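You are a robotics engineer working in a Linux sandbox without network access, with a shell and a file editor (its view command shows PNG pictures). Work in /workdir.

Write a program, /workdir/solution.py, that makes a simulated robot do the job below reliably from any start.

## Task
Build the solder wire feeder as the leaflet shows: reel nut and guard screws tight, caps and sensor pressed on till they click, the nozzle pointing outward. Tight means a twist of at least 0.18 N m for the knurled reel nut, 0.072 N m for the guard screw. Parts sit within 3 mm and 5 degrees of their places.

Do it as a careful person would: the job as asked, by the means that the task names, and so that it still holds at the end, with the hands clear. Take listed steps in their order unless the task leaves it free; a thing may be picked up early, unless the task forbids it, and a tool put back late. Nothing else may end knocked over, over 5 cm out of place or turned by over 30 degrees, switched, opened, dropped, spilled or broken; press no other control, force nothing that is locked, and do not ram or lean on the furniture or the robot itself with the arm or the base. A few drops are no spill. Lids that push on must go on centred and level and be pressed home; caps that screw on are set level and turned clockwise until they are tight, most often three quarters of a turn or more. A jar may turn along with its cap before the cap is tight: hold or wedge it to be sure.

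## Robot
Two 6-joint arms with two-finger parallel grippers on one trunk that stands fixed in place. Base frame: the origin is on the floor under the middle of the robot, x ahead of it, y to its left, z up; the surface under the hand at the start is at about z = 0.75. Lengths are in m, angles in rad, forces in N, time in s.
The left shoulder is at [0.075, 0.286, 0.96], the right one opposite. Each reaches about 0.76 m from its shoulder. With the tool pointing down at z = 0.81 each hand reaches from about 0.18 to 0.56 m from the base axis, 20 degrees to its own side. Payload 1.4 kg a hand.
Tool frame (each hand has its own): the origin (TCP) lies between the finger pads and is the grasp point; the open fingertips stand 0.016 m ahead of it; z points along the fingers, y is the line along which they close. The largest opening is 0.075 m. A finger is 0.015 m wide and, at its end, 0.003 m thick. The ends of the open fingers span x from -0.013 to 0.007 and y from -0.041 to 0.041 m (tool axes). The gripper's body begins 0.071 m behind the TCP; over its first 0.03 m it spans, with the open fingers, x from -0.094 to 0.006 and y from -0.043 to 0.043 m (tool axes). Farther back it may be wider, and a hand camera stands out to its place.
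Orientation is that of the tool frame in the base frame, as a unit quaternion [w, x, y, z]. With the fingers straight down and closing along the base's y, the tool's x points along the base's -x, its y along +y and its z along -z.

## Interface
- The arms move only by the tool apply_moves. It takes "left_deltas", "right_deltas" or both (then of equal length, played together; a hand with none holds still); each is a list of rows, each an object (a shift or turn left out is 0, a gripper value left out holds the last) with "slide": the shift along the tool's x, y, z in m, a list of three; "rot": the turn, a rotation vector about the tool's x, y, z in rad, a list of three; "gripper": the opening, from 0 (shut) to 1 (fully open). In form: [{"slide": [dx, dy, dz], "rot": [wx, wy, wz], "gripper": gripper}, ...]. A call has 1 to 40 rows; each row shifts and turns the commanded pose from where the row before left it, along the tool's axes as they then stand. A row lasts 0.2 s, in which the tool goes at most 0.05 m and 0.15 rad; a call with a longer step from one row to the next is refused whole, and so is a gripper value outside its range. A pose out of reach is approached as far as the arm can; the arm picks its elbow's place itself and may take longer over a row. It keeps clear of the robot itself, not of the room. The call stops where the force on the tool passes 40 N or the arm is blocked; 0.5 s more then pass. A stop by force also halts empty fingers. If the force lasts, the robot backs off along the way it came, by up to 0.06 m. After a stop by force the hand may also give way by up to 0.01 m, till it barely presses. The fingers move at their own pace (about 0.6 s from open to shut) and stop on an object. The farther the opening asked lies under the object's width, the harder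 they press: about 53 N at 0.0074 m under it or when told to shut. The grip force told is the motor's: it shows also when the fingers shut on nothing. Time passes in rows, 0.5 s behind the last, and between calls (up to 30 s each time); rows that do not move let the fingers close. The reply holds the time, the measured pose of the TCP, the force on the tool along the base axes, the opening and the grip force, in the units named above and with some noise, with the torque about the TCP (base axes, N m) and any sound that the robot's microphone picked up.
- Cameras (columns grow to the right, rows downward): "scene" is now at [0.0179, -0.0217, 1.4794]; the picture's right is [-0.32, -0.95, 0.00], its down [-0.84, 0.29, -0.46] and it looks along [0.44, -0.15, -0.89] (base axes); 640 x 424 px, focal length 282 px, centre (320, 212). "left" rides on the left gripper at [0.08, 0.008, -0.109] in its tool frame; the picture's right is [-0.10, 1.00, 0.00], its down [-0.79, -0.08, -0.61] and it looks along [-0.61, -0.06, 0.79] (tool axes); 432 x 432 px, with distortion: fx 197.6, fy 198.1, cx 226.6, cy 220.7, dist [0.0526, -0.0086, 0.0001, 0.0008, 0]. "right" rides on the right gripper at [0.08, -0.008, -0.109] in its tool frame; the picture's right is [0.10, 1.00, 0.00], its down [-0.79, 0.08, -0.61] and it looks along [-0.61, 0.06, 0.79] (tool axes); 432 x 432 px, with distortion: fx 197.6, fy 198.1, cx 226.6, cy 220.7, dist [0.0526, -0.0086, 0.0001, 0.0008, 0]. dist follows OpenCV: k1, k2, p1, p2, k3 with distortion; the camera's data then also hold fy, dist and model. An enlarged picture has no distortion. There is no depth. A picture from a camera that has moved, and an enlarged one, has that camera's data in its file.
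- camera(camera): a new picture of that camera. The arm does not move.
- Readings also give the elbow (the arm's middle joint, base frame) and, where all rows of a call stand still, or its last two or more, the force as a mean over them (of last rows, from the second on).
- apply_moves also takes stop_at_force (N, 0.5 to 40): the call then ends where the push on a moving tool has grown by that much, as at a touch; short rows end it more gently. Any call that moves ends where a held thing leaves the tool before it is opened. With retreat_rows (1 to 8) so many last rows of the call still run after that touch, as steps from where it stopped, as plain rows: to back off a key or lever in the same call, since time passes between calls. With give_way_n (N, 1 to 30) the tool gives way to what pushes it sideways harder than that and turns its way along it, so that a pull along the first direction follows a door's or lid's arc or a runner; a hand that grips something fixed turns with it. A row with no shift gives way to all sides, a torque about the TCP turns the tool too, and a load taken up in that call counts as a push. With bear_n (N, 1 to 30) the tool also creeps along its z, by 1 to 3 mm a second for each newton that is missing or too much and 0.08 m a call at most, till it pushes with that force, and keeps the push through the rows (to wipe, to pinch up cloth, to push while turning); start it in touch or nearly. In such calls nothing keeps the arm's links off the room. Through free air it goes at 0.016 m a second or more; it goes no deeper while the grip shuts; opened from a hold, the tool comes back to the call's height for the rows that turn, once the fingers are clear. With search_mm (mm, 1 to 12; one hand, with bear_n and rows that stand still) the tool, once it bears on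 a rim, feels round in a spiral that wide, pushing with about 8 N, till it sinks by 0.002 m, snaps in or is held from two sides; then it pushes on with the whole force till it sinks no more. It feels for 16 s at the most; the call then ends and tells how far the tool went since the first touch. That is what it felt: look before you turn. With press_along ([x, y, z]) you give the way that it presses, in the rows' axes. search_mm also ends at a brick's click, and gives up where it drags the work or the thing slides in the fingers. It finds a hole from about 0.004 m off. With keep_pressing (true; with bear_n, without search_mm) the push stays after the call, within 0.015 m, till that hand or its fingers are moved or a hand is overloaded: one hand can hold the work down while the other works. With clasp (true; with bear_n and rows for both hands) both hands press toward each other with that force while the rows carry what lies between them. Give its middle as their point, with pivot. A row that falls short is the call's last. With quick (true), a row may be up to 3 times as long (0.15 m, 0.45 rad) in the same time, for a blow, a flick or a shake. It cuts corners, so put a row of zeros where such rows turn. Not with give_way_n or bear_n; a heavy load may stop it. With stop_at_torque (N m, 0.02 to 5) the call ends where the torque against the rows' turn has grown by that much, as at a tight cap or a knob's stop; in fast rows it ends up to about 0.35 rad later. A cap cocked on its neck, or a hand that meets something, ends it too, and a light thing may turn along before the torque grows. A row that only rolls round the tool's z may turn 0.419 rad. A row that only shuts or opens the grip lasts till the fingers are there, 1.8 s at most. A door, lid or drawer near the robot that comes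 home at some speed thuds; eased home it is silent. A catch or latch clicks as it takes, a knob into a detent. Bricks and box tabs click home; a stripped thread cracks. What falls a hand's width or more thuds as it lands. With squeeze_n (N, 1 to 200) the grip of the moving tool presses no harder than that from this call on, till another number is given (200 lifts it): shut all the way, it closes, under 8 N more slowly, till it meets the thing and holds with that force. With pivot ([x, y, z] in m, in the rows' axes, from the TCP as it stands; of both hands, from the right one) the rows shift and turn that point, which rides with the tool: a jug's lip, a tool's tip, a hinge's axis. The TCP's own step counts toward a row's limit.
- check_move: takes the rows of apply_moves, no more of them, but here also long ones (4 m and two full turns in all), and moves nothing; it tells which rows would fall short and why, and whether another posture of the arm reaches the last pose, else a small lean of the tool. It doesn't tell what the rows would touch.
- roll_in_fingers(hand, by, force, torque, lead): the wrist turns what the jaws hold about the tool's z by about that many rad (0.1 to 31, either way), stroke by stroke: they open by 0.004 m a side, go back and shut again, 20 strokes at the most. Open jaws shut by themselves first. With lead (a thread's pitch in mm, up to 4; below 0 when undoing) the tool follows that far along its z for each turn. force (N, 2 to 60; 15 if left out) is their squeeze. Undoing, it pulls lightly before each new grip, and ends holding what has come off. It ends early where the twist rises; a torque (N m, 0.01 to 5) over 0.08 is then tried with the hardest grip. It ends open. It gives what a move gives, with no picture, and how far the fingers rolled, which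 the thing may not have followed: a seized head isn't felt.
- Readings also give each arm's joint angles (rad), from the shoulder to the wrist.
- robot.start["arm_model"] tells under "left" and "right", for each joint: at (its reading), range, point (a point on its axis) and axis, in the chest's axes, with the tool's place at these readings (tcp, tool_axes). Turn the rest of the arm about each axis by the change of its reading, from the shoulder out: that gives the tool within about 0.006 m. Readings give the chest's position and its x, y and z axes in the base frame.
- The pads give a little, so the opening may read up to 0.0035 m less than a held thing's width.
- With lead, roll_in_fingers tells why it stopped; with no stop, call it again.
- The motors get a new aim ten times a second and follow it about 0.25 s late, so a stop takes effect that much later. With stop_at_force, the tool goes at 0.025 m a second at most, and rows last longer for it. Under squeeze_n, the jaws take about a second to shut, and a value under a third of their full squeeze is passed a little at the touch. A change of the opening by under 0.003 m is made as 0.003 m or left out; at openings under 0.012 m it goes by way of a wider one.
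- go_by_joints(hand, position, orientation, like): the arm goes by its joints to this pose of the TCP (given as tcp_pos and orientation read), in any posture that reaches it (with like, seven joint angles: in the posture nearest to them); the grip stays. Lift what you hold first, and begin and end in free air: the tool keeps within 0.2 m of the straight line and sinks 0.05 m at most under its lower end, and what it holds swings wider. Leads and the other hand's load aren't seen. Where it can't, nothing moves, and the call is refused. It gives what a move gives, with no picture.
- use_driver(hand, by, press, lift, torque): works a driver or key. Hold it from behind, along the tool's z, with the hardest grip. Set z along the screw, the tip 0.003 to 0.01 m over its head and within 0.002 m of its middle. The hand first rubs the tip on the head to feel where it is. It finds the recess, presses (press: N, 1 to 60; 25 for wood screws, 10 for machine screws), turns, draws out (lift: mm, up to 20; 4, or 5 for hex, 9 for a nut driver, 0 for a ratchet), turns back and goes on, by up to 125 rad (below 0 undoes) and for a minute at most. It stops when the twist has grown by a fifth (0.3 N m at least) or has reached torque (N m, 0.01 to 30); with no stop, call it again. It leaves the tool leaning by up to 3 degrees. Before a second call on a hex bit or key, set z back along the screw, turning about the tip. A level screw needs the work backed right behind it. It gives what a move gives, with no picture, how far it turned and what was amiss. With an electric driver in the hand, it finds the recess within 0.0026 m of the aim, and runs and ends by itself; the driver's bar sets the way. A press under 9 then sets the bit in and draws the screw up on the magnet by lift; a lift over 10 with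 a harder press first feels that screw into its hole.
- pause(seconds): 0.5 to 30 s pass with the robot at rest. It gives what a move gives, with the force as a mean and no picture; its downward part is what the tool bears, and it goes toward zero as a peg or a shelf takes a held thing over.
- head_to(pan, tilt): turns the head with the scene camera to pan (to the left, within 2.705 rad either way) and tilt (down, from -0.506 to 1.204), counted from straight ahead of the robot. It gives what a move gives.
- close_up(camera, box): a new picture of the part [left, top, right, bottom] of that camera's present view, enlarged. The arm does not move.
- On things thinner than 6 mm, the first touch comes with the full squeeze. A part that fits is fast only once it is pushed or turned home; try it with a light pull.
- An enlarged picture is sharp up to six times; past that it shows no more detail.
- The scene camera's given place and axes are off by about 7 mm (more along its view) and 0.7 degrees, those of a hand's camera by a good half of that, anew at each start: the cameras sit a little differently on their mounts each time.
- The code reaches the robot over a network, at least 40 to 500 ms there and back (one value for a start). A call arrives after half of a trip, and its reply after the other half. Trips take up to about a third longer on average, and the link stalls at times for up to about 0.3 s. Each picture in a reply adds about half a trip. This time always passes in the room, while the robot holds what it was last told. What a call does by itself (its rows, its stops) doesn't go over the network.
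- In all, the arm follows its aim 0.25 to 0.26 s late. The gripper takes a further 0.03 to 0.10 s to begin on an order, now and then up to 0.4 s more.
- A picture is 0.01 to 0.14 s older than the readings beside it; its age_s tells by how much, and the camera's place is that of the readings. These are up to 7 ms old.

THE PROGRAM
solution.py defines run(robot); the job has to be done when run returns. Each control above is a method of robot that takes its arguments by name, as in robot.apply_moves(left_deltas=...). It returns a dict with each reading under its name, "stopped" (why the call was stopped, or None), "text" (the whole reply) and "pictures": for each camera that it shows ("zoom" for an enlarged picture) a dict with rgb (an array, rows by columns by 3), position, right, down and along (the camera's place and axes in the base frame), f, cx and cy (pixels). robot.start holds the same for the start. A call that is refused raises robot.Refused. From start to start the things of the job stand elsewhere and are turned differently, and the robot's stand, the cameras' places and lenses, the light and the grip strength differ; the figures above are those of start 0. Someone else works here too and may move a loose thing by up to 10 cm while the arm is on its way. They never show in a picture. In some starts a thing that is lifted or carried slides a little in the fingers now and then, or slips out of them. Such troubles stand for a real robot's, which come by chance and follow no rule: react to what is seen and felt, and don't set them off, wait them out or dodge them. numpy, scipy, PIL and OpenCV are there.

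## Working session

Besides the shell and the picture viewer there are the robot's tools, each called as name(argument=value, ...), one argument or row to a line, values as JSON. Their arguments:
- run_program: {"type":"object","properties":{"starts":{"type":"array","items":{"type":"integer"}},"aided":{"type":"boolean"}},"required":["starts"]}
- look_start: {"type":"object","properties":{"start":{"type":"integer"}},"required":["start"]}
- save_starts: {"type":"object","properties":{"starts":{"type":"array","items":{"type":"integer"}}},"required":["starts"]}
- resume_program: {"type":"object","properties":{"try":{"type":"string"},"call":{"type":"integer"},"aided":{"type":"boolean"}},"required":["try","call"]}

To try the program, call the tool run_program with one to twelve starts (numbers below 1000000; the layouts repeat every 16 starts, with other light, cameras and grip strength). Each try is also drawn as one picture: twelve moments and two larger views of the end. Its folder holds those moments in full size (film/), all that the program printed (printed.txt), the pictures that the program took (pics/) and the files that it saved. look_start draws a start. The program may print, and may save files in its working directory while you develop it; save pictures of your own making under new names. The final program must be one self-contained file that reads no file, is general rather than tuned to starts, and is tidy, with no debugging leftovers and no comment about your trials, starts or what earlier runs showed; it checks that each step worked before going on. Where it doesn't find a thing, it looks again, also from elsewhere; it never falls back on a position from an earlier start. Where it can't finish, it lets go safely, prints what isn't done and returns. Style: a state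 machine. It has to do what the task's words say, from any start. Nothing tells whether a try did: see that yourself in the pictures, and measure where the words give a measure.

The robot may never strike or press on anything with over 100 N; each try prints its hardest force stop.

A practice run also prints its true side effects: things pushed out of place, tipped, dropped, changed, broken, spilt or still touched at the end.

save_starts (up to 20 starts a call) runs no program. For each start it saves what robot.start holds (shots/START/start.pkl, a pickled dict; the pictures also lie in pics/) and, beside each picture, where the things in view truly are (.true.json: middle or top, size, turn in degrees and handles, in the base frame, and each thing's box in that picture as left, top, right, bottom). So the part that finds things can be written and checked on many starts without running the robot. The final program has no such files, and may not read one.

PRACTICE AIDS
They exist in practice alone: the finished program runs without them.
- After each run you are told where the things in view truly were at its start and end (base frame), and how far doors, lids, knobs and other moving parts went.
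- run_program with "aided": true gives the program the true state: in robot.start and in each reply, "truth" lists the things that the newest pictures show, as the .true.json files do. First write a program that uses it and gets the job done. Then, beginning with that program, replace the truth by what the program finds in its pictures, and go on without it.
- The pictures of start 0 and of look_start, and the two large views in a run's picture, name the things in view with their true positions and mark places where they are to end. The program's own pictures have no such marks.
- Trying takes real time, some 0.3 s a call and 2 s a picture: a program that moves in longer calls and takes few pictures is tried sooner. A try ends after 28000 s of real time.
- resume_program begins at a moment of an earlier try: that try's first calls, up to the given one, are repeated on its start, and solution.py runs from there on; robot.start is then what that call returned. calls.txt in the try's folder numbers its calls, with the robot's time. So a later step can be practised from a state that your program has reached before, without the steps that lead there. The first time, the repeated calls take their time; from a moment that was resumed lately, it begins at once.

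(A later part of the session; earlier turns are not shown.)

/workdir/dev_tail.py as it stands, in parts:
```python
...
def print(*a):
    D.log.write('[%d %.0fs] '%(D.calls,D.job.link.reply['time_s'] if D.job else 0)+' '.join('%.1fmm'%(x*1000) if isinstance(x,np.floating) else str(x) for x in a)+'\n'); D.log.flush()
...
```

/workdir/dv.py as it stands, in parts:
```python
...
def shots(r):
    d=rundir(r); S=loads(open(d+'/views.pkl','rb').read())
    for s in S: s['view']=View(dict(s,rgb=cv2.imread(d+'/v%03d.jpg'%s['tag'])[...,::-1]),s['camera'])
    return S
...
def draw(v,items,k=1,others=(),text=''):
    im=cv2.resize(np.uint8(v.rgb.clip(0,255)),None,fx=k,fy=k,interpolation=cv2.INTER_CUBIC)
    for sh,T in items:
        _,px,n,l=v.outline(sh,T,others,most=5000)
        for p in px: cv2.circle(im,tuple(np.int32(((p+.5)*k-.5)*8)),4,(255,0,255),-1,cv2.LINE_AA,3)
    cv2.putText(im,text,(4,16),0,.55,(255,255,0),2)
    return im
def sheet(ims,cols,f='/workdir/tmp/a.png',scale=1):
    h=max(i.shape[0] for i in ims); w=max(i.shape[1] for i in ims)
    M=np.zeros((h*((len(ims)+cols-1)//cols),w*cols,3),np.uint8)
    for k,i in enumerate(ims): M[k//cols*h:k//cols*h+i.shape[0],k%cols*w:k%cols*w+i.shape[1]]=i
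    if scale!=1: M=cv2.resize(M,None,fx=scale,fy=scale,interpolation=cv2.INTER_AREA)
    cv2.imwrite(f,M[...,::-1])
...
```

```bash
cd /workdir && cat src/c_view.py && cat build.py && cat dv.py && cat t65.py && cat ed.py && cat lg.py
```

```text
# ---------------------------------------------------------------- pictures

def disc(radius):
    return cv2.getStructuringElement(cv2.MORPH_ELLIPSE, (2 * radius + 1,) * 2)


def grown(mask, pixels):
    change = cv2.dilate if pixels > 0 else cv2.erode
    return change(np.uint8(mask), disc(abs(round(pixels)))) > 0


def blobs(mask, least):
    """The outlines of the patches of at least that many pixels, largest first."""
    outlines = cv2.findContours(np.uint8(mask), cv2.RETR_LIST, cv2.CHAIN_APPROX_NONE)[0]
    outer = [line[:, 0] for line in outlines if -cv2.contourArea(line, True) >= least]
    return sorted(outer, key=cv2.contourArea, reverse=True)


class View:
    """An undistorted picture and the pose of its camera."""

    def __init__(self, picture, camera):
        self.rgb, self.camera = np.float32(picture["rgb"]), camera
        self.f, self.centre = picture["f"], np.array([picture["cx"], picture["cy"]]) - 0.5
        self.size = np.array(self.rgb.shape[1::-1])

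    @property
    def eye(self):
        return self.camera[:3, 3]

    def pixel(self, points):
        seen = apply(inv(self.camera), points)
        return seen[..., :2] / seen[..., 2:].clip(1e-3) * self.f + self.centre

    def ray(self, pixels):
        flat = (np.asarray(pixels, float) - self.centre) / self.f
        return np.concatenate([flat, np.ones_like(flat[..., :1])], -1) @ self.camera[:3, :3].T

    def on_level(self, pixels, z):
        ray = self.ray(pixels)
        return self.eye + ray * (z - self.eye[2]) / ray[..., 2:].clip(None, -1e-3)

    def holds(self, pixels, border=0):
        return ((pixels > border) & (pixels < self.size - 1 - border)).all(-1)

    def scale(self, point):
        """Pixels to the metre at that point."""
        return self.f / max(apply(inv(self.camera), point)[2], 0.02)

    def cover(self, clouds, grow=0):
        """The pixels covered by the convex hull of each cloud of points."""
        out = np.zeros(self.rgb.shape[:2], np.uint8)
        for cloud in clouds:
            cloud = cloud[apply(inv(self.camera), cloud)[:, 2] > 0.01]
            if len(cloud) > 2:
                cv2.fillConvexPoly(out, cv2.convexHull(np.int32(self.pixel(cloud).clip(-2e4, 2e4) * 8)), 1, shift=3)
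        return grown(out, grow)

    def mask(self, things, grow=0):
        return self.cover([apply(frame, solid) for shape, frame, *_ in things for solid in shape.corners], grow)

    @cached_property
    def tone(self):
        return cv2.GaussianBlur(np.sqrt(self.rgb + 6) * 16, (0, 0), 0.9)

    @cached_property
    def directions(self):
        """Per pixel, the doubled angle of the edge there, as a vector no longer than 1."""
        gx, gy = (cv2.Sobel(self.tone, cv2.CV_32F, *d) / 8 for d in ((1, 0), (0, 1)))
        xx, yy, xy = (gx * gx).sum(2), (gy * gy).sum(2), (gx * gy).sum(2)
        return np.dstack([xx - yy, 2 * xy]) / (xx + yy + 25)[..., None]

    @cached_property
    def tints(self):
        """Per pixel, the logs of green over red, of green over blue and of the brightness."""
        red, green, blue = cv2.split(np.log(cv2.GaussianBlur(self.rgb, (0, 0), 1.0) + 8))
        return np.dstack([green - red, green - blue, (red + green + blue) / 3])

    @cached_property
    def greenness(self):
        """Per pixel, about 1 on the bare green bench top and about 0 on anything else."""
        over_red, over_blue = self.tints[..., 0], self.tints[..., 1]
        likely = (over_blue > -0.08) & (over_blue < 0.5)
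        sample = over_red[likely & (over_red > 0.25)]
        return likely * (over_red / (np.median(sample) if sample.size else 0.45)).clip(0, 1)

    @cached_property
    def green(self):
        return self.greenness > 0.6

    def from_above(self, low, high, level, step):
        """This picture as a camera at the same place would take it looking straight down on a patch of a level."""
        x, y = np.meshgrid(np.arange(low[0], high[0], step), np.arange(high[1], low[1], -step))
        source = self.rgb if step * self.scale((x.mean(), y.mean(), level)) < 2 else cv2.blur(self.rgb, (3, 3))
        rgb = cv2.remap(source, np.float32(self.pixel(np.dstack([x, y, 0 * x + level]))), None, cv2.INTER_LINEAR)
        lens = dict(f=(self.eye[2] - level) / step, cx=(self.eye[0] - low[0]) / step + 0.5,
                    cy=(high[1] - self.eye[1]) / step + 0.5)
        return View(dict(lens, rgb=rgb), shift(*self.eye) @ rx(pi))

    def cut(self, low, high):
        """The part of this view between two corners, in pixels."""
        low, high = np.int32(low).clip(0, self.size - 2), np.int32(high).clip(2, self.size)
        part = copy(self)
        for name in ("rgb", "tone", "directions", "tints", "greenness", "green"):
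            setattr(part, name, getattr(self, name)[low[1]:high[1], low[0]:high[0]])
        part.centre, part.size = self.centre - low, high - low
        return part

    def outline(self, shape, frame, others=(), most=700):
        """Visible edge points of a shape: in its own frame, in pixels, with their normals and lengths."""
        index = shape.edges(apply(inv(frame), self.eye))
        points = apply(frame, shape.point[index])
        keep = self.holds(self.pixel(points), 3)
        for other, where, margin in others:
            back = inv(where)
            keep[keep] = ~other.hides(apply(back, self.eye), apply(back, points[keep]), margin)
        index, points = index[keep], points[keep]
        step = len(index) // most + 1
        index, points = index[::step], points[::step]
        pixels = self.pixel(points)
        way = self.pixel(points + shape.tangent[index] @ frame[:3, :3].T * 1e-4) - pixels
        length = norm(way, axis=1) * 1e4 * shape.length[index] * step
        return shape.point[index], pixels, unit(way)[:, ::-1] * (1, -1), length

    def overlook(self, things):
        """Make the edges of known things count for nothing when shapes are matched."""
        known = np.zeros(self.rgb.shape[:2], np.uint8)
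        for shape, frame, *_ in things:
            column, row = np.int32(self.outline(shape, frame, most=5000)[1] + 0.5).T
            known[row, column] = 1
        self.directions[grown(known, 3)] = 0

    def nearest_edges(self, pixels, normals, reach):
        """Offset along each normal to the likeliest edge, and that edge's strength from 0 to 1."""
        half = int(2.5 * reach) + 3
        steps = np.arange(-half, half + 1)
        line = pixels[:, None] + steps[:, None] * normals[:, None]
        profile = 0
        for aside in (-1.2, 0, 1.2):
            at = np.float32(line + aside * (normals[:, None, ::-1] * (1, -1)))
            profile += cv2.remap(self.tone, at, None, cv2.INTER_LINEAR, borderMode=cv2.BORDER_REPLICATE) / 3
        slope = norm(profile[:, 2:] - profile[:, :-2], axis=2) / 2
        before, middle, after = slope[:, :-2], slope[:, 1:-1], slope[:, 2:]
        strength = middle ** 2 / (middle ** 2 + 25) * (middle >= before) * (middle > after)
        offset = steps[2:-2] + (before - after) / (2 * (before - 2 * middle + after)).clip(None, -1e-6)
        offset = np.where(strength > 0, offset, steps[2:-2])
        best = (strength * middle ** 0.5 * np.exp(-0.5 * (offset / reach) ** 2)).argmax(1)
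        rows = np.arange(len(pixels))
        return offset[rows, best], strength[rows, best]


def slide_match(view, shape, frame, others, span, pinched=None):
    """Shift a shape across the line of sight, by up to span, to where its edges fit best; hardly at all along pinched."""
    _, pixels, normals, length = view.outline(shape, frame, others)
    if len(pixels) < 8:
        return frame, 0.0
    middle = apply(frame, shape.middle)
    scale = view.scale(middle)
    radius = int(min(span * scale, 260)) + 2
    low = pixels.min(0).astype(int) - 1
    high = np.minimum(pixels.max(0).astype(int) + 3, view.size)
    stencil = np.zeros((high[1] - low[1], high[0] - low[0], 2), np.float32)
    doubled = np.c_[normals[:, 0] ** 2 - normals[:, 1] ** 2, 2 * normals[:, 0] * normals[:, 1]]
    column, row = np.int32(pixels - low + 0.5).T
    np.add.at(stencil, (row, column), doubled * length[:, None] / length.sum())
    flow = cv2.warpAffine(view.directions, np.c_[np.eye(2), radius - low], (high - low + 2 * radius).tolist(),
                          flags=cv2.INTER_NEAREST)
    score = cv2.matchTemplate(flow, stencil, cv2.TM_CCORR)
    steps = np.arange(-radius, radius + 1)
    score = cv2.GaussianBlur(score, (0, 0), 1.2) * (1 - 0.25 * (steps ** 2 + steps[:, None] ** 2) / radius ** 2)
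    if pinched is not None:
        right, down = pinched @ view.camera[:3, :2] / scale
        score *= abs(right * steps + down * steps[:, None]) < 0.7 * MM
    _, best, _, place = cv2.minMaxLoc(score)
    move = view.camera[:3, :2] @ (np.array(place) - radius) / scale
    return shift(*move) @ frame, best


class Fit:
    """A shape's pose, fitted to the edges in one or more views.

    leeway is the doubt about the expected pose: along and about the given axes."""

    def __init__(self, views, shape, start, leeway, others=(), expected=None, axes=np.eye(3), reach=7.0):
        expected = start if expected is None else expected
        prior = np.diag(1 / np.square(leeway))
        self.pose, self.quality, self.length = start, 0.0, 0.0
        self.doubt = inv(prior)
        grain = np.clip(0.2 * MM * views[0].scale(apply(start, shape.middle)), 1, 1.6)
        for width in np.r_[np.geomspace(reach, 1.6 * grain, 6), np.array([1.4, 1.2, 1.2]) * grain]:
            middle = apply(self.pose, shape.middle)
            slopes, offsets, strengths, lengths = [], [], [], []
            for view in views:
                points, pixels, normals, length = view.outline(shape, self.pose, others)
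                if len(points) < 4:
                    continue
                offset, strength = view.nearest_edges(pixels, normals, width)
                points = apply(self.pose, points)
                depth = apply(inv(view.camera), points)[:, 2:]
                pull = np.c_[normals * view.f, -((pixels - view.centre) * normals).sum(1)] / depth
                pull = pull @ view.camera[:3, :3].T
                slopes.append(np.c_[pull @ axes, np.cross(points - middle, pull) @ axes])
                offsets.append(offset)
                strengths.append(strength)
                lengths.append(length)
            if not slopes:
                return
            slope, offset, strength, length = map(np.concatenate, (slopes, offsets, strengths, lengths))
            drift = np.r_[(middle - apply(expected, shape.middle)) @ axes,
                          rotvec(self.pose[:3, :3] @ expected[:3, :3].T) @ axes]
            step = np.zeros(6)
            for _ in range(4):
                miss = (offset - slope @ step) / (0.6 * width)
                weight = strength * length / 12 / (1 + miss ** 2) ** 2 / (0.5 * width) ** 2
                normal = slope.T @ (slope * weight[:, None]) + prior
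                step = np.linalg.solve(normal, slope.T @ (weight * offset) - prior @ drift)
            self.pose = pose(rot(axes @ step[3:]), middle + axes @ step[:3]) @ shift(*-middle) @ self.pose
        self.doubt = inv(normal)
        self.length = length.sum()
        matched = abs(offset - slope @ step) < 1.5 * grain
        self.quality = (length * np.minimum(2 * strength, 1) * matched).sum() / self.length

    @property
    def merit(self):
        return self.quality * np.sqrt(self.length)



import sys,glob,pickle,base64
# build.py            final program
# build.py dev [exp.py] [RUNDIR CALL STATE]
src=''.join(open(f).read().rstrip('\n')+'\n\n\n' for f in sorted(glob.glob('/workdir/src/[a-z]_*.py'))).rstrip('\n')+'\n'
a=sys.argv[1:]
if not a: src=''.join(l for l in src.splitlines(True) if not l.rstrip().endswith('# DEV'))
if a:
    src+=open('/workdir/dev_tail.py').read(); a=a[1:]
    if a and a[0].endswith('.py'): src+=open(a[0]).read(); a=a[1:]
    if a:
        S=pickle.load(open(glob.glob(f'/workdir/runs/{a[0]}*/states.pkl')[0],'rb')); k=[k for k in S if k[0]==int(a[1]) and (len(a)<3 or k[1]==a[2])][0]
        src+='RESUME=%r\n'%base64.b64encode(S[k]).decode(); print('resume',k)
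open('/workdir/solution.py','w').write(src); compile(src,'s','exec'); print(len(src.split('\n')),'lines')
import pickle, json, glob, os, sys
_g={'__name__':'sol'}
for _f in sorted(glob.glob('/workdir/src/[a-z]_*.py')): exec(compile(open(_f).read(),_f,'exec'),_g)
_g['KINDS']=tuple(_g[k] for k in 'DISC COLLAR NUT PINCH_ROLLER DRIVE_ROLLER REEL CAP INLET NOZZLE SENSOR GUARD SCREW'.split())
globals().update({k:v for k,v in _g.items() if k!='__name__'})
def campose(pic): return camera_pose(pic)
def ortho(T): return T
def view_of(pic): return View(pic,campose(pic))
def view_file(f):
    p=json.load(open(f+'.json')); p['rgb']=cv2.imread(f+'.png')[...,::-1].copy(); return view_of(p)
def loads(b,robot=None):
    import io
    class U(pickle.Unpickler):
        def persistent_load(self,p):
            t,i=p
            return robot if t=='robot' else KINDS[i] if t=='kind' else STEPS[i] if t=='step' else KINDS[i].shape if t=='shape' else jaws_shape(i) if t=='jaws' else CHASSIS.carrying([(KINDS[k].shape,np.array(p)) for k,p in i]) if t=='asm' else _g[i]
    return U(io.BytesIO(b)).load()
def rundir(r): return glob.glob(f'/workdir/runs/{r}*')[0]
def shots(r):
    d=rundir(r); S=loads(open(d+'/views.pkl','rb').read())
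    for s in S: s['view']=View(dict(s,rgb=cv2.imread(d+'/v%03d.jpg'%s['tag'])[...,::-1]),s['camera'])
    return S
def state(r,call,name=None):
    import zlib
    S=pickle.load(open(rundir(r)+'/states.pkl','rb')); k=[k for k in S if k[0]==call and name in(None,k[1])][0]
    return loads(zlib.decompress(S[k]))[2]
def delta(a,b,m=np.zeros(3),ax=np.eye(3)): return '%s %s'%((apply(a,m)-apply(b,m))@ax*1000,degrees(rotvec(a@inv(b)))@ax)
def draw(v,items,k=1,others=(),text=''):
    im=cv2.resize(np.uint8(v.rgb.clip(0,255)),None,fx=k,fy=k,interpolation=cv2.INTER_CUBIC)
    for sh,T in items:
        _,px,n,l=v.outline(sh,T,others,most=5000)
        for p in px: cv2.circle(im,tuple(np.int32(((p+.5)*k-.5)*8)),4,(255,0,255),-1,cv2.LINE_AA,3)
    cv2.putText(im,text,(4,16),0,.55,(255,255,0),2)
    return im
def sheet(ims,cols,f='/workdir/tmp/a.png',scale=1):
    h=max(i.shape[0] for i in ims); w=max(i.shape[1] for i in ims)
    M=np.zeros((h*((len(ims)+cols-1)//cols),w*cols,3),np.uint8)
    for k,i in enumerate(ims): M[k//cols*h:k//cols*h+i.shape[0],k%cols*w:k%cols*w+i.shape[1]]=i
    if scale!=1: M=cv2.resize(M,None,fx=scale,fy=scale,interpolation=cv2.INTER_AREA)
    cv2.imwrite(f,M[...,::-1])
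np.set_printoptions(precision=2,suppress=True,linewidth=170)

def tilt_of(T): return round(degrees(np.arctan2(-T[2,0],-T[2,2])))
np.set_printoptions(precision=1, suppress=True, linewidth=200)
from dv import *
import re
Q=[];Qc=[]
for d in sorted(glob.glob('runs/0[234]*')):
    if not os.path.exists(d+'/states.pkl') or d<'runs/023': continue
    L=open(d+'/log.txt').read()
    if 'CALIBRATE' not in L or 'TAKE_STOCK' not in L: continue
    cal=L[L.index('CALIBRATE'):L.index('TAKE_STOCK')]
    q=re.findall(r'chassis (?:\w+|NOT SEEN) (\d\.\d\d)',cal)
    rest=[float(x) for x in re.findall(r'chassis (?:right|left) (\d\.\d\d)',L[L.index('TAKE_STOCK'):])]
    if 'start95' not in d: Q+=rest
    S=pickle.load(open(d+'/states.pkl','rb')); k=[k for k in S if k[1] in('choose','search')][0]
    try: j=state(d[5:],*k)
    except Exception as e: print(d,e); continue
    print(d[5:],' '.join(x[2:] for x in q),'| stand z %.0f tilt %.1f'%((j.stand[2,3]-j.level)*1000,degrees(np.arccos(j.stand[2,2]))) if j.stand is not None else None,'rel',(inv(j.chassis)@j.stand)[:2,3]*1000,'lay',int(d.split('start')[1])%16,'fix',degrees(rotvec(j.scene_fix)),'NS',L.count('NOT SEEN'))
print(np.percentile(Q,[0,1,2,5,10,25,50]).round(2).tolist(),len(Q))
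def sub(f,a,b):
    f='/workdir/src/'+f+'.py' if '.' not in f else f
    s=open(f).read(); assert s.count(a)==1,(f,s.count(a),a); open(f,'w').write(s.replace(a,b))
def between(f,a,b,new):
    f='/workdir/src/'+f+'.py' if '.' not in f else f
    s=open(f).read(); assert s.count(a)==1,(f,s.count(a),a); i=s.index(a); j=len(s) if b is None else s.index(b,i+len(a)); open(f,'w').write(s[:i]+new+s[j:])
import sys,re,glob
# lg.py RUN [from to]  : full lines in range;  without range: one line per pick
f=glob.glob('/workdir/runs/%s*/log.txt'%sys.argv[1])[0]; L=[l for l in re.sub(r'( \| )?(stops so far|hardest press)[^|\n]*?(?= \||\n)','',open(f).read()).replace('->  | ','-> ').split('\n') if not l.endswith('-> ')]
def sq(s): return re.sub(r'\[ +','[',re.sub(r' +',' ',s)).replace('-0. ','0 ').replace('. ',' ').replace('.]',']').replace(' ]',']')
if sys.argv[2:]:
    for l in L:
        m=re.match(r'\[(\d+) (\d+)s\]',l)
        if not m or int(sys.argv[2])<=int(m.group(1))<=int(sys.argv[3]): print(sq(re.sub(r'^\[(\d+) \d+s\]',r'\1',l))[:230])
else:
    out=''; n=0
    for l in L:
        m=re.match(r'\[(\d+) (\d+)s\] (.*)',l)
        if not m: out+='\n'+l if l else ''; continue
        c,t,r=m.groups(); w=r.split()
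        if n and w[0]!='turned': out+=' (%d strokes %s)'%(n,last); n=0
        if w[0]=='turned': n+=1; last=w[3]
        elif w[0]=='PICK': out+='\n%s %ss %s'%(c,t,re.sub(r'\[.*?\] cost ','',r[5:],count=1).replace('right tilt ','r').replace('left tilt ','l').replace(' mount',''))
        elif w[0]=='FASTEN': out+='\n%s %ss FASTEN'%(c,t)
        elif w[0] in('MISS','LOST','SURVEY','REPLAN','SET_ASIDE','GIVE_UP','DOUBT'): out+=' %s@%s'%(w[0],c)
        elif w[0] in('INSERT','SEARCH'): out+=' '+w[0][0]
        elif w[0]=='TROUBLE' or w[0]=='The': out+=' '+r
        elif w[0]=='seated': out+=(' seat'+w[1]+'/'+re.search(r'\[(.*?)\]',r).group(1).split()[2])*(float(w[1])<.75)
        elif w[0]=='truth-est': out+=' e'+re.findall(r'\[.*?\]',r)[-1]
        elif w[0]=='truth-seat':
            v=[float(x) for x in re.search(r'\[(.*?)\]',r).group(1).split()]
            if max(map(abs,v))>1.6 or int(w[-3])>2: out+=' TRUE'+r.split('truth-seat')[1]
        elif w[0]=='pull': out+=' pull'+w[-1]
        elif w[0]=='profile': out+=' P'+re.search(r'\[(.*?)\]',r).group(0)
        elif w[0]=='depth': out+=' d'+w[1][:-2]
        elif w[0] in('RETAKE','GONE'): out+=' %s@%s'%(w[0],c)
        elif w[0]=='turning': out+=' '+' '.join(w[1:])
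        elif w[0]=='stock' and '[]' not in r: out+=' '+r.split('missing')[1]
        elif 'NOT SEEN' in r: out+=' NOCHASSIS@'+c
        elif w[0] in('lying','held') and float(re.search(r' (-?\d\.\d\d)',r).group(1))<.6: out+=' %s%s@%s'%(w[0],re.search(r' (-?\d\.\d\d)',r).group(1),c)
        elif '->' in r: out+=' snap%s'%re.search(r'\d+',r).group() if r.endswith('heard: snap') and 'bear' in r else ' search@'+c if 'search_mm' in r else ' {%s@%s}'%(r.split('->')[1].strip()[:70],c)
    print(sq(out))
```

```bash
cd /workdir && cat dev_tail.py | head -150; grep -n "TOOL_STAND" src/*.py; sed -n '/^TOOL_STAND/,/^$/p' src/d_models.py
```

```text
# ================================================================ DEV
import pickle, io, base64, time, traceback, os, zlib
np.set_printoptions(precision=1, suppress=True, linewidth=200)
_print = print
KINDS = DISC, COLLAR, NUT, PINCH_ROLLER, DRIVE_ROLLER, REEL, CAP, INLET, NOZZLE, SENSOR, GUARD, SCREW
_carrying=Shape.carrying
def _carry(self,things):
    w=_carrying(self,things); w.load=[([k.shape for k in KINDS].index(s),p.tolist()) for s,p in things]; return w
Shape.carrying=_carry
class D: calls=0; log=open('log.txt','w'); fits=[]; job=None; n=0; shots=[]
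def print(*a):
    D.log.write('[%d %.0fs] '%(D.calls,D.job.link.reply['time_s'] if D.job else 0)+' '.join('%.1fmm'%(x*1000) if isinstance(x,np.floating) else str(x) for x in a)+'\n'); D.log.flush()
def _names():
    return {**{id(k):('kind',i) for i,k in enumerate(KINDS)},**{id(k):('step',i) for i,k in enumerate(STEPS)},**{id(k.shape):('shape',i) for i,k in enumerate(KINDS)},id(CHASSIS):('g','CHASSIS'),id(TOOL_STAND):('g','TOOL_STAND'),id(DECK_PLATE):('g','DECK_PLATE'),
            **{id(v):('g',k) for k,v in globals().items() if isinstance(v,type) and v.__module__==__name__}}
def dumps(obj,robot=None):
    names=_names()
    class P(pickle.Pickler):
        def persistent_id(self,o):
            if robot is not None and o is robot: return ('robot',0)
            if type(o) is Shape and hasattr(o,'load'): return ('asm',o.load)
            if type(o) is Shape and id(o) not in names: return ('jaws',getattr(o,'width',75))
            return names.get(id(o))
    f=io.BytesIO(); P(f).dump(obj); return f.getvalue()
def loads(b,robot=None):
    class U(pickle.Unpickler):
        def persistent_load(self,p):
            t,i=p
            return robot if t=='robot' else KINDS[i] if t=='kind' else STEPS[i] if t=='step' else KINDS[i].shape if t=='shape' else jaws_shape(i) if t=='jaws' else CHASSIS.carrying([(KINDS[k].shape,np.array(p)) for k,p in i]) if t=='asm' else globals()[i]
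    return U(io.BytesIO(b)).load()
_js=jaws_shape
def jaws_shape(w):
    s=_js(w); s.width=w; return s
_call=Link.__call__
def _logged(self,control,**a):
    D.calls+=1
    r=_call(self,control,**a)
    extra=[l for l in r['text'].split('\n') if not any(l.startswith(p) for p in ('time_s','left_','right_','chest','head pan','left joints allow','right joints allow','stops so far','hardest press'))]
    if control not in('close_up','camera') and (r['stopped'] or extra) and 'torque grew' not in (r['stopped'] or ''): print('  ',control,{k:v for k,v in a.items() if 'deltas' not in k and k!='press_along'},'->',(' | '.join(extra) or r['stopped']).replace('; the commanded pose is now the measured one','')[:400])
    if 'truth' in r: D.truth=r['truth']
    return r
Link.__call__=_logged
_look=Arm.look
def _looked(self,*a,**k):
    p=self.read; v=_look(self,*a,**k)
    v.tag=D.calls; v.tool=self.tool; v.width=self.width; return v
Arm.look=_looked
def keep_view(name,view,**data):
    if not hasattr(view,'tag'): return
    f='v%03d'%view.tag
    if not os.path.exists(f+'.jpg'): cv2.imwrite(f+'.jpg',np.uint8(view.rgb)[...,::-1],[cv2.IMWRITE_JPEG_QUALITY,98,cv2.IMWRITE_JPEG_SAMPLING_FACTOR,cv2.IMWRITE_JPEG_SAMPLING_FACTOR_444])
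    D.shots.append(dict(data,name=name,tag=view.tag,f=view.f,cx=view.centre[0]+.5,cy=view.centre[1]+.5,camera=view.camera,tool=view.tool,width=view.width))
def delta(a,b,m=np.zeros(3),ax=np.eye(3)): return '%s %s'%((apply(a,m)-apply(b,m))@ax*1000,degrees(rotvec(a@inv(b)))@ax)
_fl=fit_lying
def fit_lying(view,kind,frame,span,others,*a,**k):
    s,T=_fl(view,kind,frame,span,others,*a,**k)
    if hasattr(view,'tag') and view.size[0]==432:
        print('   lying',kind.name,'%.2f'%s,delta(kind.nearest_turn(T,frame),frame,kind.shape.middle)); keep_view('lying',view,kind=kind,shape=kind.shape,start=frame,pose=T,others=others,q=s)
    return s,T
_fpe=fit_perched
def fit_perched(view,kind,guesses,span,others):
    s,T=_fpe(view,kind,guesses,span,others)
    print('   perched',kind.name,'%.2f'%s,(inv(D.job.chassis)@T)[:3,3]*1000,degrees(rotvec(inv(D.job.chassis)@T)),true_rel(D.job,kind,T[:3,3])); keep_view('perched',view,kind=kind,shape=kind.shape,start=guesses[0],pose=T,others=others,q=s)
    return s,T
_fh=fit_held
def fit_held(view,kind,expected,tool,others,*a,**k):
    F=_fh(view,kind,expected,tool,others,*a,**k)
    print('   held',kind.name,'%.2f w%.1f'%(F.quality,view.width*1000),delta(F.pose,expected,kind.shape.middle,tool[:3,:3])); keep_view('held',view,kind=kind,shape=kind.shape,start=expected,pose=F.pose,others=others,q=F.quality)
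    return F
_fp=fit_profile
def fit_profile(view,expected,jaws,tool):
    view.tag=D.calls; view.tool=tool; view.width=jaws.width*MM; cam=view.camera
    T=_fp(view,expected,jaws,tool); keep_view('show',view,kind=SCREW,shape=SCREW.shape,start=expected,pose=expected if T is None else T,others=[(jaws,tool,0)],q=T is not None,held=inv(tool)@expected); return T
_Fi=Fit.__init__
def _fi(self,views,shape,start,leeway,others=(),*a,**k):
    _Fi(self,views,shape,start,leeway,others,*a,**k); self.view=views[0]; self.args=dict(shape=shape,start=start,others=others); D.last=self
Fit.__init__=_fi
_learn=Calibration.learn
def _learned(self,arm,fit):
    print('   chassis',arm.name,'%.2f %d'%(fit.quality,fit.length),delta(fit.pose,self.chassis(),apply(inv(fit.pose),arm.tool[:3,3])))
    keep_view('chassis',fit.view,pose=fit.pose,q=fit.quality,**fit.args); _learn(self,arm,fit)
Calibration.learn=_learned
_sc=Cell.sight_chassis
def _sighted(self,*a,**k):
    r=_sc(self,*a,**k)
    if r is None: F=D.last; print('   chassis NOT SEEN %.2f %d'%(F.quality,F.length)); keep_view('nochassis',F.view,pose=F.pose,q=F.quality,**F.args)
    return r
Cell.sight_chassis=_sighted
_settle=Arm.settle
def _settled(self,goal,*a,**k):
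    c=D.calls; r=_settle(self,goal,*a,**k); (r and D.calls-c<4) or print('   settle',D.calls-c,r,delta(self.tool,goal)); return r
Arm.settle=_settled
def tilt_of(T): return round(degrees(np.arctan2(-T[2,0],-T[2,2])))
RESUME=None; SKIP=True; D.troubles=[]
Link.clicks=0; Arm.doubt=0.0; Job.looks=0; Part.perched=False; Part.eye=Part.inspector=None; Job.nudge=Job.peck=Job.perches=None; LIMIT=3600
FAST=False; ONLY=None
TRUE={'brake disc':'brake disc','collar':'reel collar','reel nut':'knurled reel nut','reel':'solder wire reel','nozzle':'outlet nozzle','sensor':'wire sensor','guard':'roller guard'}
def true_of(name,near):
    T=getattr(D,'truth',None)
    if isinstance(T,dict): T=T.get('things') or [t for v in T.values() for t in (v if isinstance(v,list) else [])]
    c=[t for t in T or [] if t['name']==TRUE.get(name,name)]
    return min(c,key=lambda t:norm(t['centre']-near)) if c else None
def true_rel(job,kind,near):
    c=true_of('feeder chassis',near); p=true_of(kind.name,near)
    if c: D.tc=c
    c=getattr(D,'tc',None)
    if not c or not p: return None
    C=shift(*c['centre'][:2],.75)@rz(radians(c['yaw']))
    return apply(inv(C),p['centre']),p['tilt'],wrap(p['yaw']-c['yaw'],360/kind.folds)
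def hook(job,state):
    name=state.__name__
    if job.link.reply['time_s']>LIMIT: print('TIME LIMIT'); return None
    if ONLY and name=='begin': job.todo=[s for i,s in enumerate(STEPS) if i in ONLY]
    if name=='insert':
        T=job.arm.tool@job.arm.held; m=apply(T,job.step.kind.shape.middle); t=true_rel(job,job.step.kind,m)
        if t: print('   truth-est',(t[0]-apply(inv(job.sighted),m))*1000,'tool',(apply(job.sighted,t[0])-m)@job.arm.tool[:3,:3]*1000,'tilt',t[1],'est %.0f'%degrees(np.arccos(T[2,2])),'yaw %.0f'%(t[2]-wrap(degrees(heading((inv(job.sighted)@T)[:,0])),360/job.step.kind.folds)))
    if getattr(D,'checked',None):
        s=D.checked; D.checked=None; m=apply(s.place(np.eye(4),s.seat),s.kind.shape.middle); t=true_rel(job,s.kind,apply(job.chassis,m))
        if t: print('   truth-seat',(t[0]-m)*1000,'tilt',t[1],'yaw %.0f'%t[2])
    if name=='check': D.checked=job.step
    if FAST and name=='stroke' and job.turning.done>radians(FAST):
        job.arm.glide(job.turning.at(0,0.03)); job.todo.pop(0); return job.choose
    return state
def run(robot):
    if RESUME:
        D.calls,name,job=loads(zlib.decompress(base64.b64decode(RESUME)),robot); job.link.reply={**job.link.reply,**robot.start}; state=getattr(job,name)
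    else: job=Job(robot); state=job.begin
    D.job=job; states={}; t0=time.time()
    try:
        while state:
            state=hook(job,state)
            if not state: break
            name=state.__name__; txt=''
            if name=='pick': m=job.move; txt='%s %s cost %.1f %s tilt %d>%d %s'%(job.part.kind.name,job.part.pose[:3,3]*1000,m.cost,m.arm.name,tilt_of(job.part.pose@m.approach),0 if m.goal is None else tilt_of(m.goal@m.grip),'SNATCH %d'%degrees(gap(m.askew,m.grip)[1]) if m.goal is None else 'mount' if m.rest is None else 'stage %s'%(m.rest[:2,3]*1000))
            if name not in('stroke','choose'): print(name.upper(),txt)
            cpu=time.process_time()
            if getattr(job,'picture',None) is None:
                keep=job.link.reply; job.link.reply={k:v for k,v in keep.items() if k not in('pictures','truth','arm_model')}; states[D.calls,name]=zlib.compress(dumps((D.calls,name,job),robot)); job.link.reply=keep
            state=job.advance(state)
            if time.process_time()-cpu>8: print('   cpu %.0fs'%(time.process_time()-cpu))
            if state and state.__name__=='give_up': print('TROUBLE',job.trouble); D.troubles.append(str(job.trouble))
            if state and state.__name__=='finish' and job.trouble and SKIP and job.todo and len(D.troubles)<4 and job.hiding is not None:
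                job.trouble=None; s=job.todo.pop(0); job.todo=[t for t in job.todo if t is not s]; state=job.choose
            if name in('take_stock','search'): print('   stock',len(job.loose),'missing',[k.name for k in job.missing()])
    except Exception as e:
        print(traceback.format_exc()); _print('ERROR',repr(e))
    finally:
        open('views.pkl','wb').write(dumps(D.shots)); pickle.dump(states,open('states.pkl','wb'))
src/d_models.py:58:TOOL_STAND = Shape([block(70, 191, 0, 71, (0, -42)), block(42, 42, 117, 226, (0, 0), 4, 6),
src/e_find.py:38:    guesses = sweep(coarse, TOOL_STAND, shift(*driver), radians(np.arange(0, 360, 5)), 0.04)[:2]
src/e_find.py:39:    return best_fit(fine, TOOL_STAND, guesses, SURVEY_LEEWAY, 0.01)
src/i_cell.py:53:        stand = [] if self.stand is None else [(TOOL_STAND, self.stand, MM)]
TOOL_STAND = Shape([block(70, 191, 0, 71, (0, -42)), block(42, 42, 117, 226, (0, 0), 4, 6),
                    cylinder(29, 95, 197, (0, -83), 5, 16), block(33, 83, 0, 18, (-100, -7), 1.5),
                    block(22, 111, 0, 2, (-100, -7))], spacing=2.5)
```

```bash
cd /workdir && export OMP_NUM_THREADS=1 && python lg.py 042_start95 0 60 | head -50; python lg.py 042_start102 0 50 | head -30; cat src/g_room.py
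```

```text
0 BEGIN 
6 SURVEY 
16 CALIBRATE 
18 chassis right 0.91 2245 [-5.6 11.9 -2.9] [-0.3 2.6 2.3]
20 chassis right 0.98 2187 [5.8 1.3 1] [0.4 0.4 0.3]
22 chassis right 0.89 2346 [1.1 0.3 -0.7] [-0.1 0 -0.2]
27 chassis left 0.57 2393 [-17.3 1.6 -12.1] [-3.2 -7.9 0.9]
29 chassis left 0.90 2243 [1.7 2.4 28.1] [0 6.7 1.8]
31 chassis NOT SEEN 0.48 2230
33 chassis NOT SEEN 0.54 2321
35 chassis left 0.57 1833 [-14.9 -12.5 -1] [2.4 1.6 0.5]
35 cpu 10s
35 TAKE_STOCK 
35 cpu 60s
35 stock 14 missing []
35 SEARCH 
35 stock 14 missing []
35 PICK pinch roller [353.5 -259.9 739.3] cost 0.1 right tilt 0>0 mount
38 lying pinch roller 0.00 [5.9 6.6 0] [0 0 -0]
38 lying pinch roller 0.00 [3.9 4.6 0] [0 0 121.3]
38 INSPECT 
40 lying pinch roller 0.00 [16.1 7.3 0.1] [0 0 0]
40 lying pinch roller 0.00 [18.9 13.1 0.2] [0 0 -138.6]
40 DOUBT 
40 SURVEY 
51 TAKE_STOCK 
51 cpu 55s
51 stock 14 missing []
51 SEARCH 
51 stock 14 missing []
51 PICK pinch roller [353.5 -259.9 739.3] cost 0.1 right tilt 0>0 mount
53 lying pinch roller 0.00 [19.5 -4 0.1] [0 0 0]
53 lying pinch roller 0.00 [3.8 4.7 0.1] [0 0 -59.9]
53 INSPECT 
55 lying pinch roller 0.00 [25.9 -1 0.2] [0 0 -0]
55 lying pinch roller 0.00 [20.2 6.6 0] [0 0 74.8]
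55 DOUBT 
55 SURVEY 

0 BEGIN 
6 SURVEY 
16 CALIBRATE 
18 chassis right 0.91 2207 [26 -16.4 -4.3] [-0.2 0.7 1.7]
20 chassis right 0.91 2233 [0.9 4.4 1.9] [-0.2 1.1 0.2]
22 chassis right 0.84 2301 [2.2 -0.7 -0.7] [0 -0.2 -0.4]
25 chassis left 0.88 2351 [-1.5 -2.3 -1.6] [1.3 0.6 -2.1]
27 chassis left 0.87 2312 [0.5 -0.3 0.7] [-0.3 0 -0.5]
29 chassis left 0.74 2300 [-1.3 -3.1 -0.5] [-0.2 -0.3 0]
29 TAKE_STOCK 
29 cpu 50s
29 stock 14 missing []
29 SEARCH 
29 stock 14 missing []
29 PICK pinch roller [343.4 -284.3 750.2] cost 0.6 right tilt 20>20 mount
32 lying pinch roller 0.91 [-11.2 -1.4 -2] [0.6 0.3 0]
36 touch 1.2mm 2.2mm [-0.5 -0.3 1.1]
40 SHOW 
40 HOVER 
42 held pinch roller 0.96 w22.5 [-0.5 0 3.4] [0.3 -0.1 -0.1]
43 chassis right 0.89 2343 [0 2.4 0.6] [0.2 -0.1 0.1]
43 INSERT 
46 at [0.3 -0.5 12.7] [0 0.2 -0.2] [-0.8 0 1.1]
47 at [0.2 -0.2 -0.9] [0 0.2 -0.2] [-0.8 -0.3 3.5]
47 RELEASE 
50 CHECK 

# ---------------------------------------------------------------- keeping clear

def finger_points():
    """Points on the two faces of the finger on the +y side, with the jaws shut."""
    points = []
    for z in (16, 13, 9, 4, -1, -6, -11, -17, -23, -29, -35, -41, -48, -56):
        back = np.interp(z, (-56, -40, -11, 4, 16), (-64, -51, -28, -16.5, -3.3))
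        thick = np.interp(z, (-56, -40, -11, 16), (38, 20, 8, 3))
        points += [(x, y, z) for x in np.linspace(back, 7.4, int((7.4 - back) / 6.5) + 2) for y in (0, thick)]
    return np.array(points) * MM


def box_points(low, high):
    """Points on the faces of a box."""
    grid = np.stack(np.meshgrid(*(np.linspace(a, b, int((b - a) / 17) + 2) for a, b in zip(low, high))), -1)
    points = grid.reshape(-1, 3)
    return points[((points == low) | (points == high)).any(1)] * MM


FINGER = finger_points()
FINGERTIP = FINGER[FINGER[:, 2] > 15 * MM]
BODY = np.vstack([box_points((-90, -40, -105), (4, 40, -71)), box_points((-90, -40, -52), (-60, 40, -52)),
                  box_points((-72, -28, -240), (-16, 28, -120)), box_points((76, -20, -135), (110, 20, -104)),
                  box_points((10, -10, -135), (70, 10, -135))])
WRIST_MOTOR = np.vstack([along_x(circle(74, x, sides=10), -74) for x in (45, 65, 85, 105)]) * MM
UNDERSIDE = np.vstack([circle(100, 0, sides=8), circle(70, -35, sides=6), (0, 0, -50)]) * MM
LINE_OF_SIGHT = np.linspace((10, 0, -12), (70, 0, -110), 14) * MM
TRUNK = Shape([block(390, 880, 0, 118, (-30, 0)), block(240, 500, 0, 700, (-120, 0))] +
              [cylinder(112, 0, 270, (60, y), sides=12) for y in (300, -300)], spacing=200)
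TRUNK_POSE = shift(z=0.75)


def fingers(opening, points=FINGER):
    return np.vstack([(points + (0, opening / 2, 0)) * (1, side, 1) for side in (1, -1)])


def limb_points(arm, joints):
    """Points on the undersides of the wrist and of the front of the forearm."""
    forearm, wrist, _ = links(arm.side, joints)
    middles = np.concatenate([apply(forearm, np.outer((0.4, 0.6, 0.8, 1), FOREARM)),
                              apply(wrist, np.outer((0.5, 1), -WRIST_DROP * UP))], -2)
    undersides = (middles[..., None, :] + UNDERSIDE).reshape(len(joints), 6 * len(UNDERSIDE), 3)
    return np.hstack([undersides, apply(wrist, WRIST_MOTOR)])


def slabs_of(things):
    """Each solid of each thing as its outline from above and the height of its top."""
    solids = [apply(frame, solid) for shape, frame, *_ in things for solid in shape.corners]
    return [(cv2.convexHull(np.float32(solid[:, :2]))[:, 0], solid[:, 2].max()) for solid in solids]


def slabs_of_clutter(view, mask, level):
    """Unknown patches in a picture, taken for heaps with steep sides."""
    mm = view.scale(view.on_level(view.size / 2, level)) * MM
    mask = grown(grown(mask, -3 * mm), 3 * mm)
    inside = cv2.distanceTransform(np.uint8(mask), cv2.DIST_L2, 3) / mm
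    depths = 0, 5, 10, 20, 35, 55, 80, 110, 140
    return [(view.on_level(line[::3], level)[:, :2], level + 2.2 * upper * MM)
            for depth, upper in zip(depths, depths[1:]) for line in blobs(inside > depth, 20)]


class Relief:
    """How high things stand, on grids that widen them by 1, 3, 6, 12 and 24 mm."""

    CORNER, EXTENT = np.array([-0.1, -0.85]), np.array([1.1, 1.6])
    CELLS = {1: MM, 3: MM, 6: 2 * MM, 12: 4 * MM, 24: 8 * MM}

    def __init__(self, level, slabs):
        self.level, self.layers = level, {}
        for margin, cell in self.CELLS.items():
            heights = np.full(np.int32(self.EXTENT / cell), level + (margin > 6) * 4 * MM, np.float32)
            for outline, top in sorted(slabs, key=lambda slab: slab[1]):
                cv2.fillPoly(heights, [np.int32((outline - self.CORNER) / cell)[:, ::-1]], float(top + margin * MM / 2))
            self.layers[margin] = cv2.dilate(heights, disc(round(margin * MM / cell)))

    def height(self, points, margin):
        layer = self.layers[margin]
        i, j = (((points[..., k] - self.CORNER[k]) / self.CELLS[margin]).astype(np.int32).clip(0, layer.shape[k] - 1)
                for k in (0, 1))
        return layer[i, j]

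    def hit(self, points, margin):
        """For each cloud of points, whether one of them is within that margin of something."""
        return (self.height(points, margin) > points[..., 2]).any(-1)

    def crowding(self, tools, opening):
        """What it costs to have the gripper at each pose: nothing in the open, endless in a collision."""
        cost = np.zeros(len(tools))
        for points, tolls in ((BODY, {6: np.inf, 12: 2.0, 24: 0.3}), (fingers(opening), {1: np.inf, 3: 1.0, 6: 0.3}),
                              (LINE_OF_SIGHT, {1: 2.0})):
            for chosen in np.array_split(np.flatnonzero(cost < np.inf), len(tools) // 1000 + 1):
                cloud = apply(np.float32(tools[chosen]), points)
                for margin, toll in tolls.items():
                    cost[chosen] += np.where(self.hit(cloud, margin), toll, 0)
        return cost

    def cost(self, arm, tools, opening, rise):
        """What it costs that arm to come down to each pose from that much above it."""
        flat = tools.reshape(-1, 4, 4)
        cost = np.maximum(strain(arm, flat), strain(arm, shift(z=rise) @ flat))
        reached = cost < np.inf
        cost[reached] += self.crowding(flat[reached], opening)
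        clear = cost < np.inf
        limbs = limb_points(arm, arm.solve(flat[clear]))
        cost[clear] += np.where(self.hit(limbs, 12), np.inf, self.hit(limbs, 24))
        return cost.reshape(tools.shape[:-2])

    def roomy(self, tool, opening):
        """That opening, made wider if the fingers stay well clear of everything at that pose."""
        wider = np.minimum(opening + np.array([10, 5]) * MM, FULLY_OPEN)
        return next((one for one in wider if not self.hit(apply(shift(z=4 * MM) @ tool, fingers(one)), 6)), opening)

    def route(self, arm, goal, opening):
        """Legs of joint angles to the goal's: up, across and down, no higher and no farther drawn in than needed."""
        ends, best = np.array([arm.joints, goal]), (np.inf, None)
        load = apply(arm.held, arm.holding.shape.point[::5]) if arm.holding else np.zeros((0, 3))
        hand = np.vstack([fingers(opening), load])
        drawn_in = np.c_[ends[:, 0], [PARKED[1:5]] * 2, ends[:, 5]]
        for stops, height in product(([], [1], [0], [0, 1]), self.level + np.array([0, 0.06, 0.085, 0.11, 0.14, 0.17, 0.2])):
            up, down = (ascent(arm, end, height) for end in ends)
            corners = [up[-1], *drawn_in[stops], down[-1]]
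            across = np.vstack([np.linspace(a, b, 30) for a, b in zip(corners, corners[1:])])
            legs, hits = [up, across, down[::-1]], 0
            for leg, margins in zip(legs, ((1, 6, 6), (12, 24, 24), (1, 6, 6))):
                tools = arm.tool_at(leg)
                for points, margin in zip((apply(tools, hand), apply(tools, BODY), limb_points(arm, leg)), margins):
                    hits += self.hit(points, margin).sum() + 20 * self.hit(points, 1).sum()
            best = min(best, (hits, [leg for leg in legs if np.ptp(leg, axis=0).max() > 0.015] or legs[1:2]),
                       key=lambda one: one[0])
            if not hits:
                break
        return best[1]


def ascent(arm, joints, height):
    """Joint angles on the way straight up from these toward that height, as far as the elbow stays bent."""
    tool = arm.tool_at(joints)
    way = arm.line(tool, shift(z=max(height - tool[2, 3], 0)) @ tool)
    way[0] = joints
    return way[way[:, 2] >= min(joints[2], 0.6)]


def strain(arm, tools):
    """What it costs an arm to hold each pose: more near its limits and on the far side, endless beyond them."""
    room = slack(arm.solve(tools))
    cost = np.exp(-room.clip(0) / (0.1, 0.1, 0.2, 0.06, 0.3, 0.15)) @ (1, 1, 3, 1, 1, 1)
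    return np.where(room.min(-1) > 0.03, cost + 4 * (arm.side * tools[..., 1, 3]).clip(0), np.inf)
```

```bash
cd /workdir && export OMP_NUM_THREADS=1 && cat > t66.py <<'E'
from dv import *
import time
S=[s for s in shots('042_start95') if s['tag'] in (27,29,31,33,35) and s['name'] in('chassis','nochassis')]
ims=[draw(s['view'],[(s['shape'],s['pose'])],1,s['others'],'%d %.2f'%(s['tag'],s['q'])) for s in S]
sheet(ims,3)
for s in S: print(s['tag'],s['name'],s['view'].size,s['f'],[k for k in s])
E
python t66.py
```

```text
27 chassis [432 432] 361.0 ['pose', 'q', 'shape', 'start', 'others', 'name', 'tag', 'f', 'cx', 'cy', 'camera', 'tool', 'width', 'view']
29 chassis [432 432] 377.2 ['pose', 'q', 'shape', 'start', 'others', 'name', 'tag', 'f', 'cx', 'cy', 'camera', 'tool', 'width', 'view']
31 nochassis [432 432] 428.6 ['pose', 'q', 'shape', 'start', 'others', 'name', 'tag', 'f', 'cx', 'cy', 'camera', 'tool', 'width', 'view']
33 nochassis [432 432] 455.3 ['pose', 'q', 'shape', 'start', 'others', 'name', 'tag', 'f', 'cx', 'cy', 'camera', 'tool', 'width', 'view']
35 chassis [432 432] 438.9 ['pose', 'q', 'shape', 'start', 'others', 'name', 'tag', 'f', 'cx', 'cy', 'camera', 'tool', 'width', 'view']
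```

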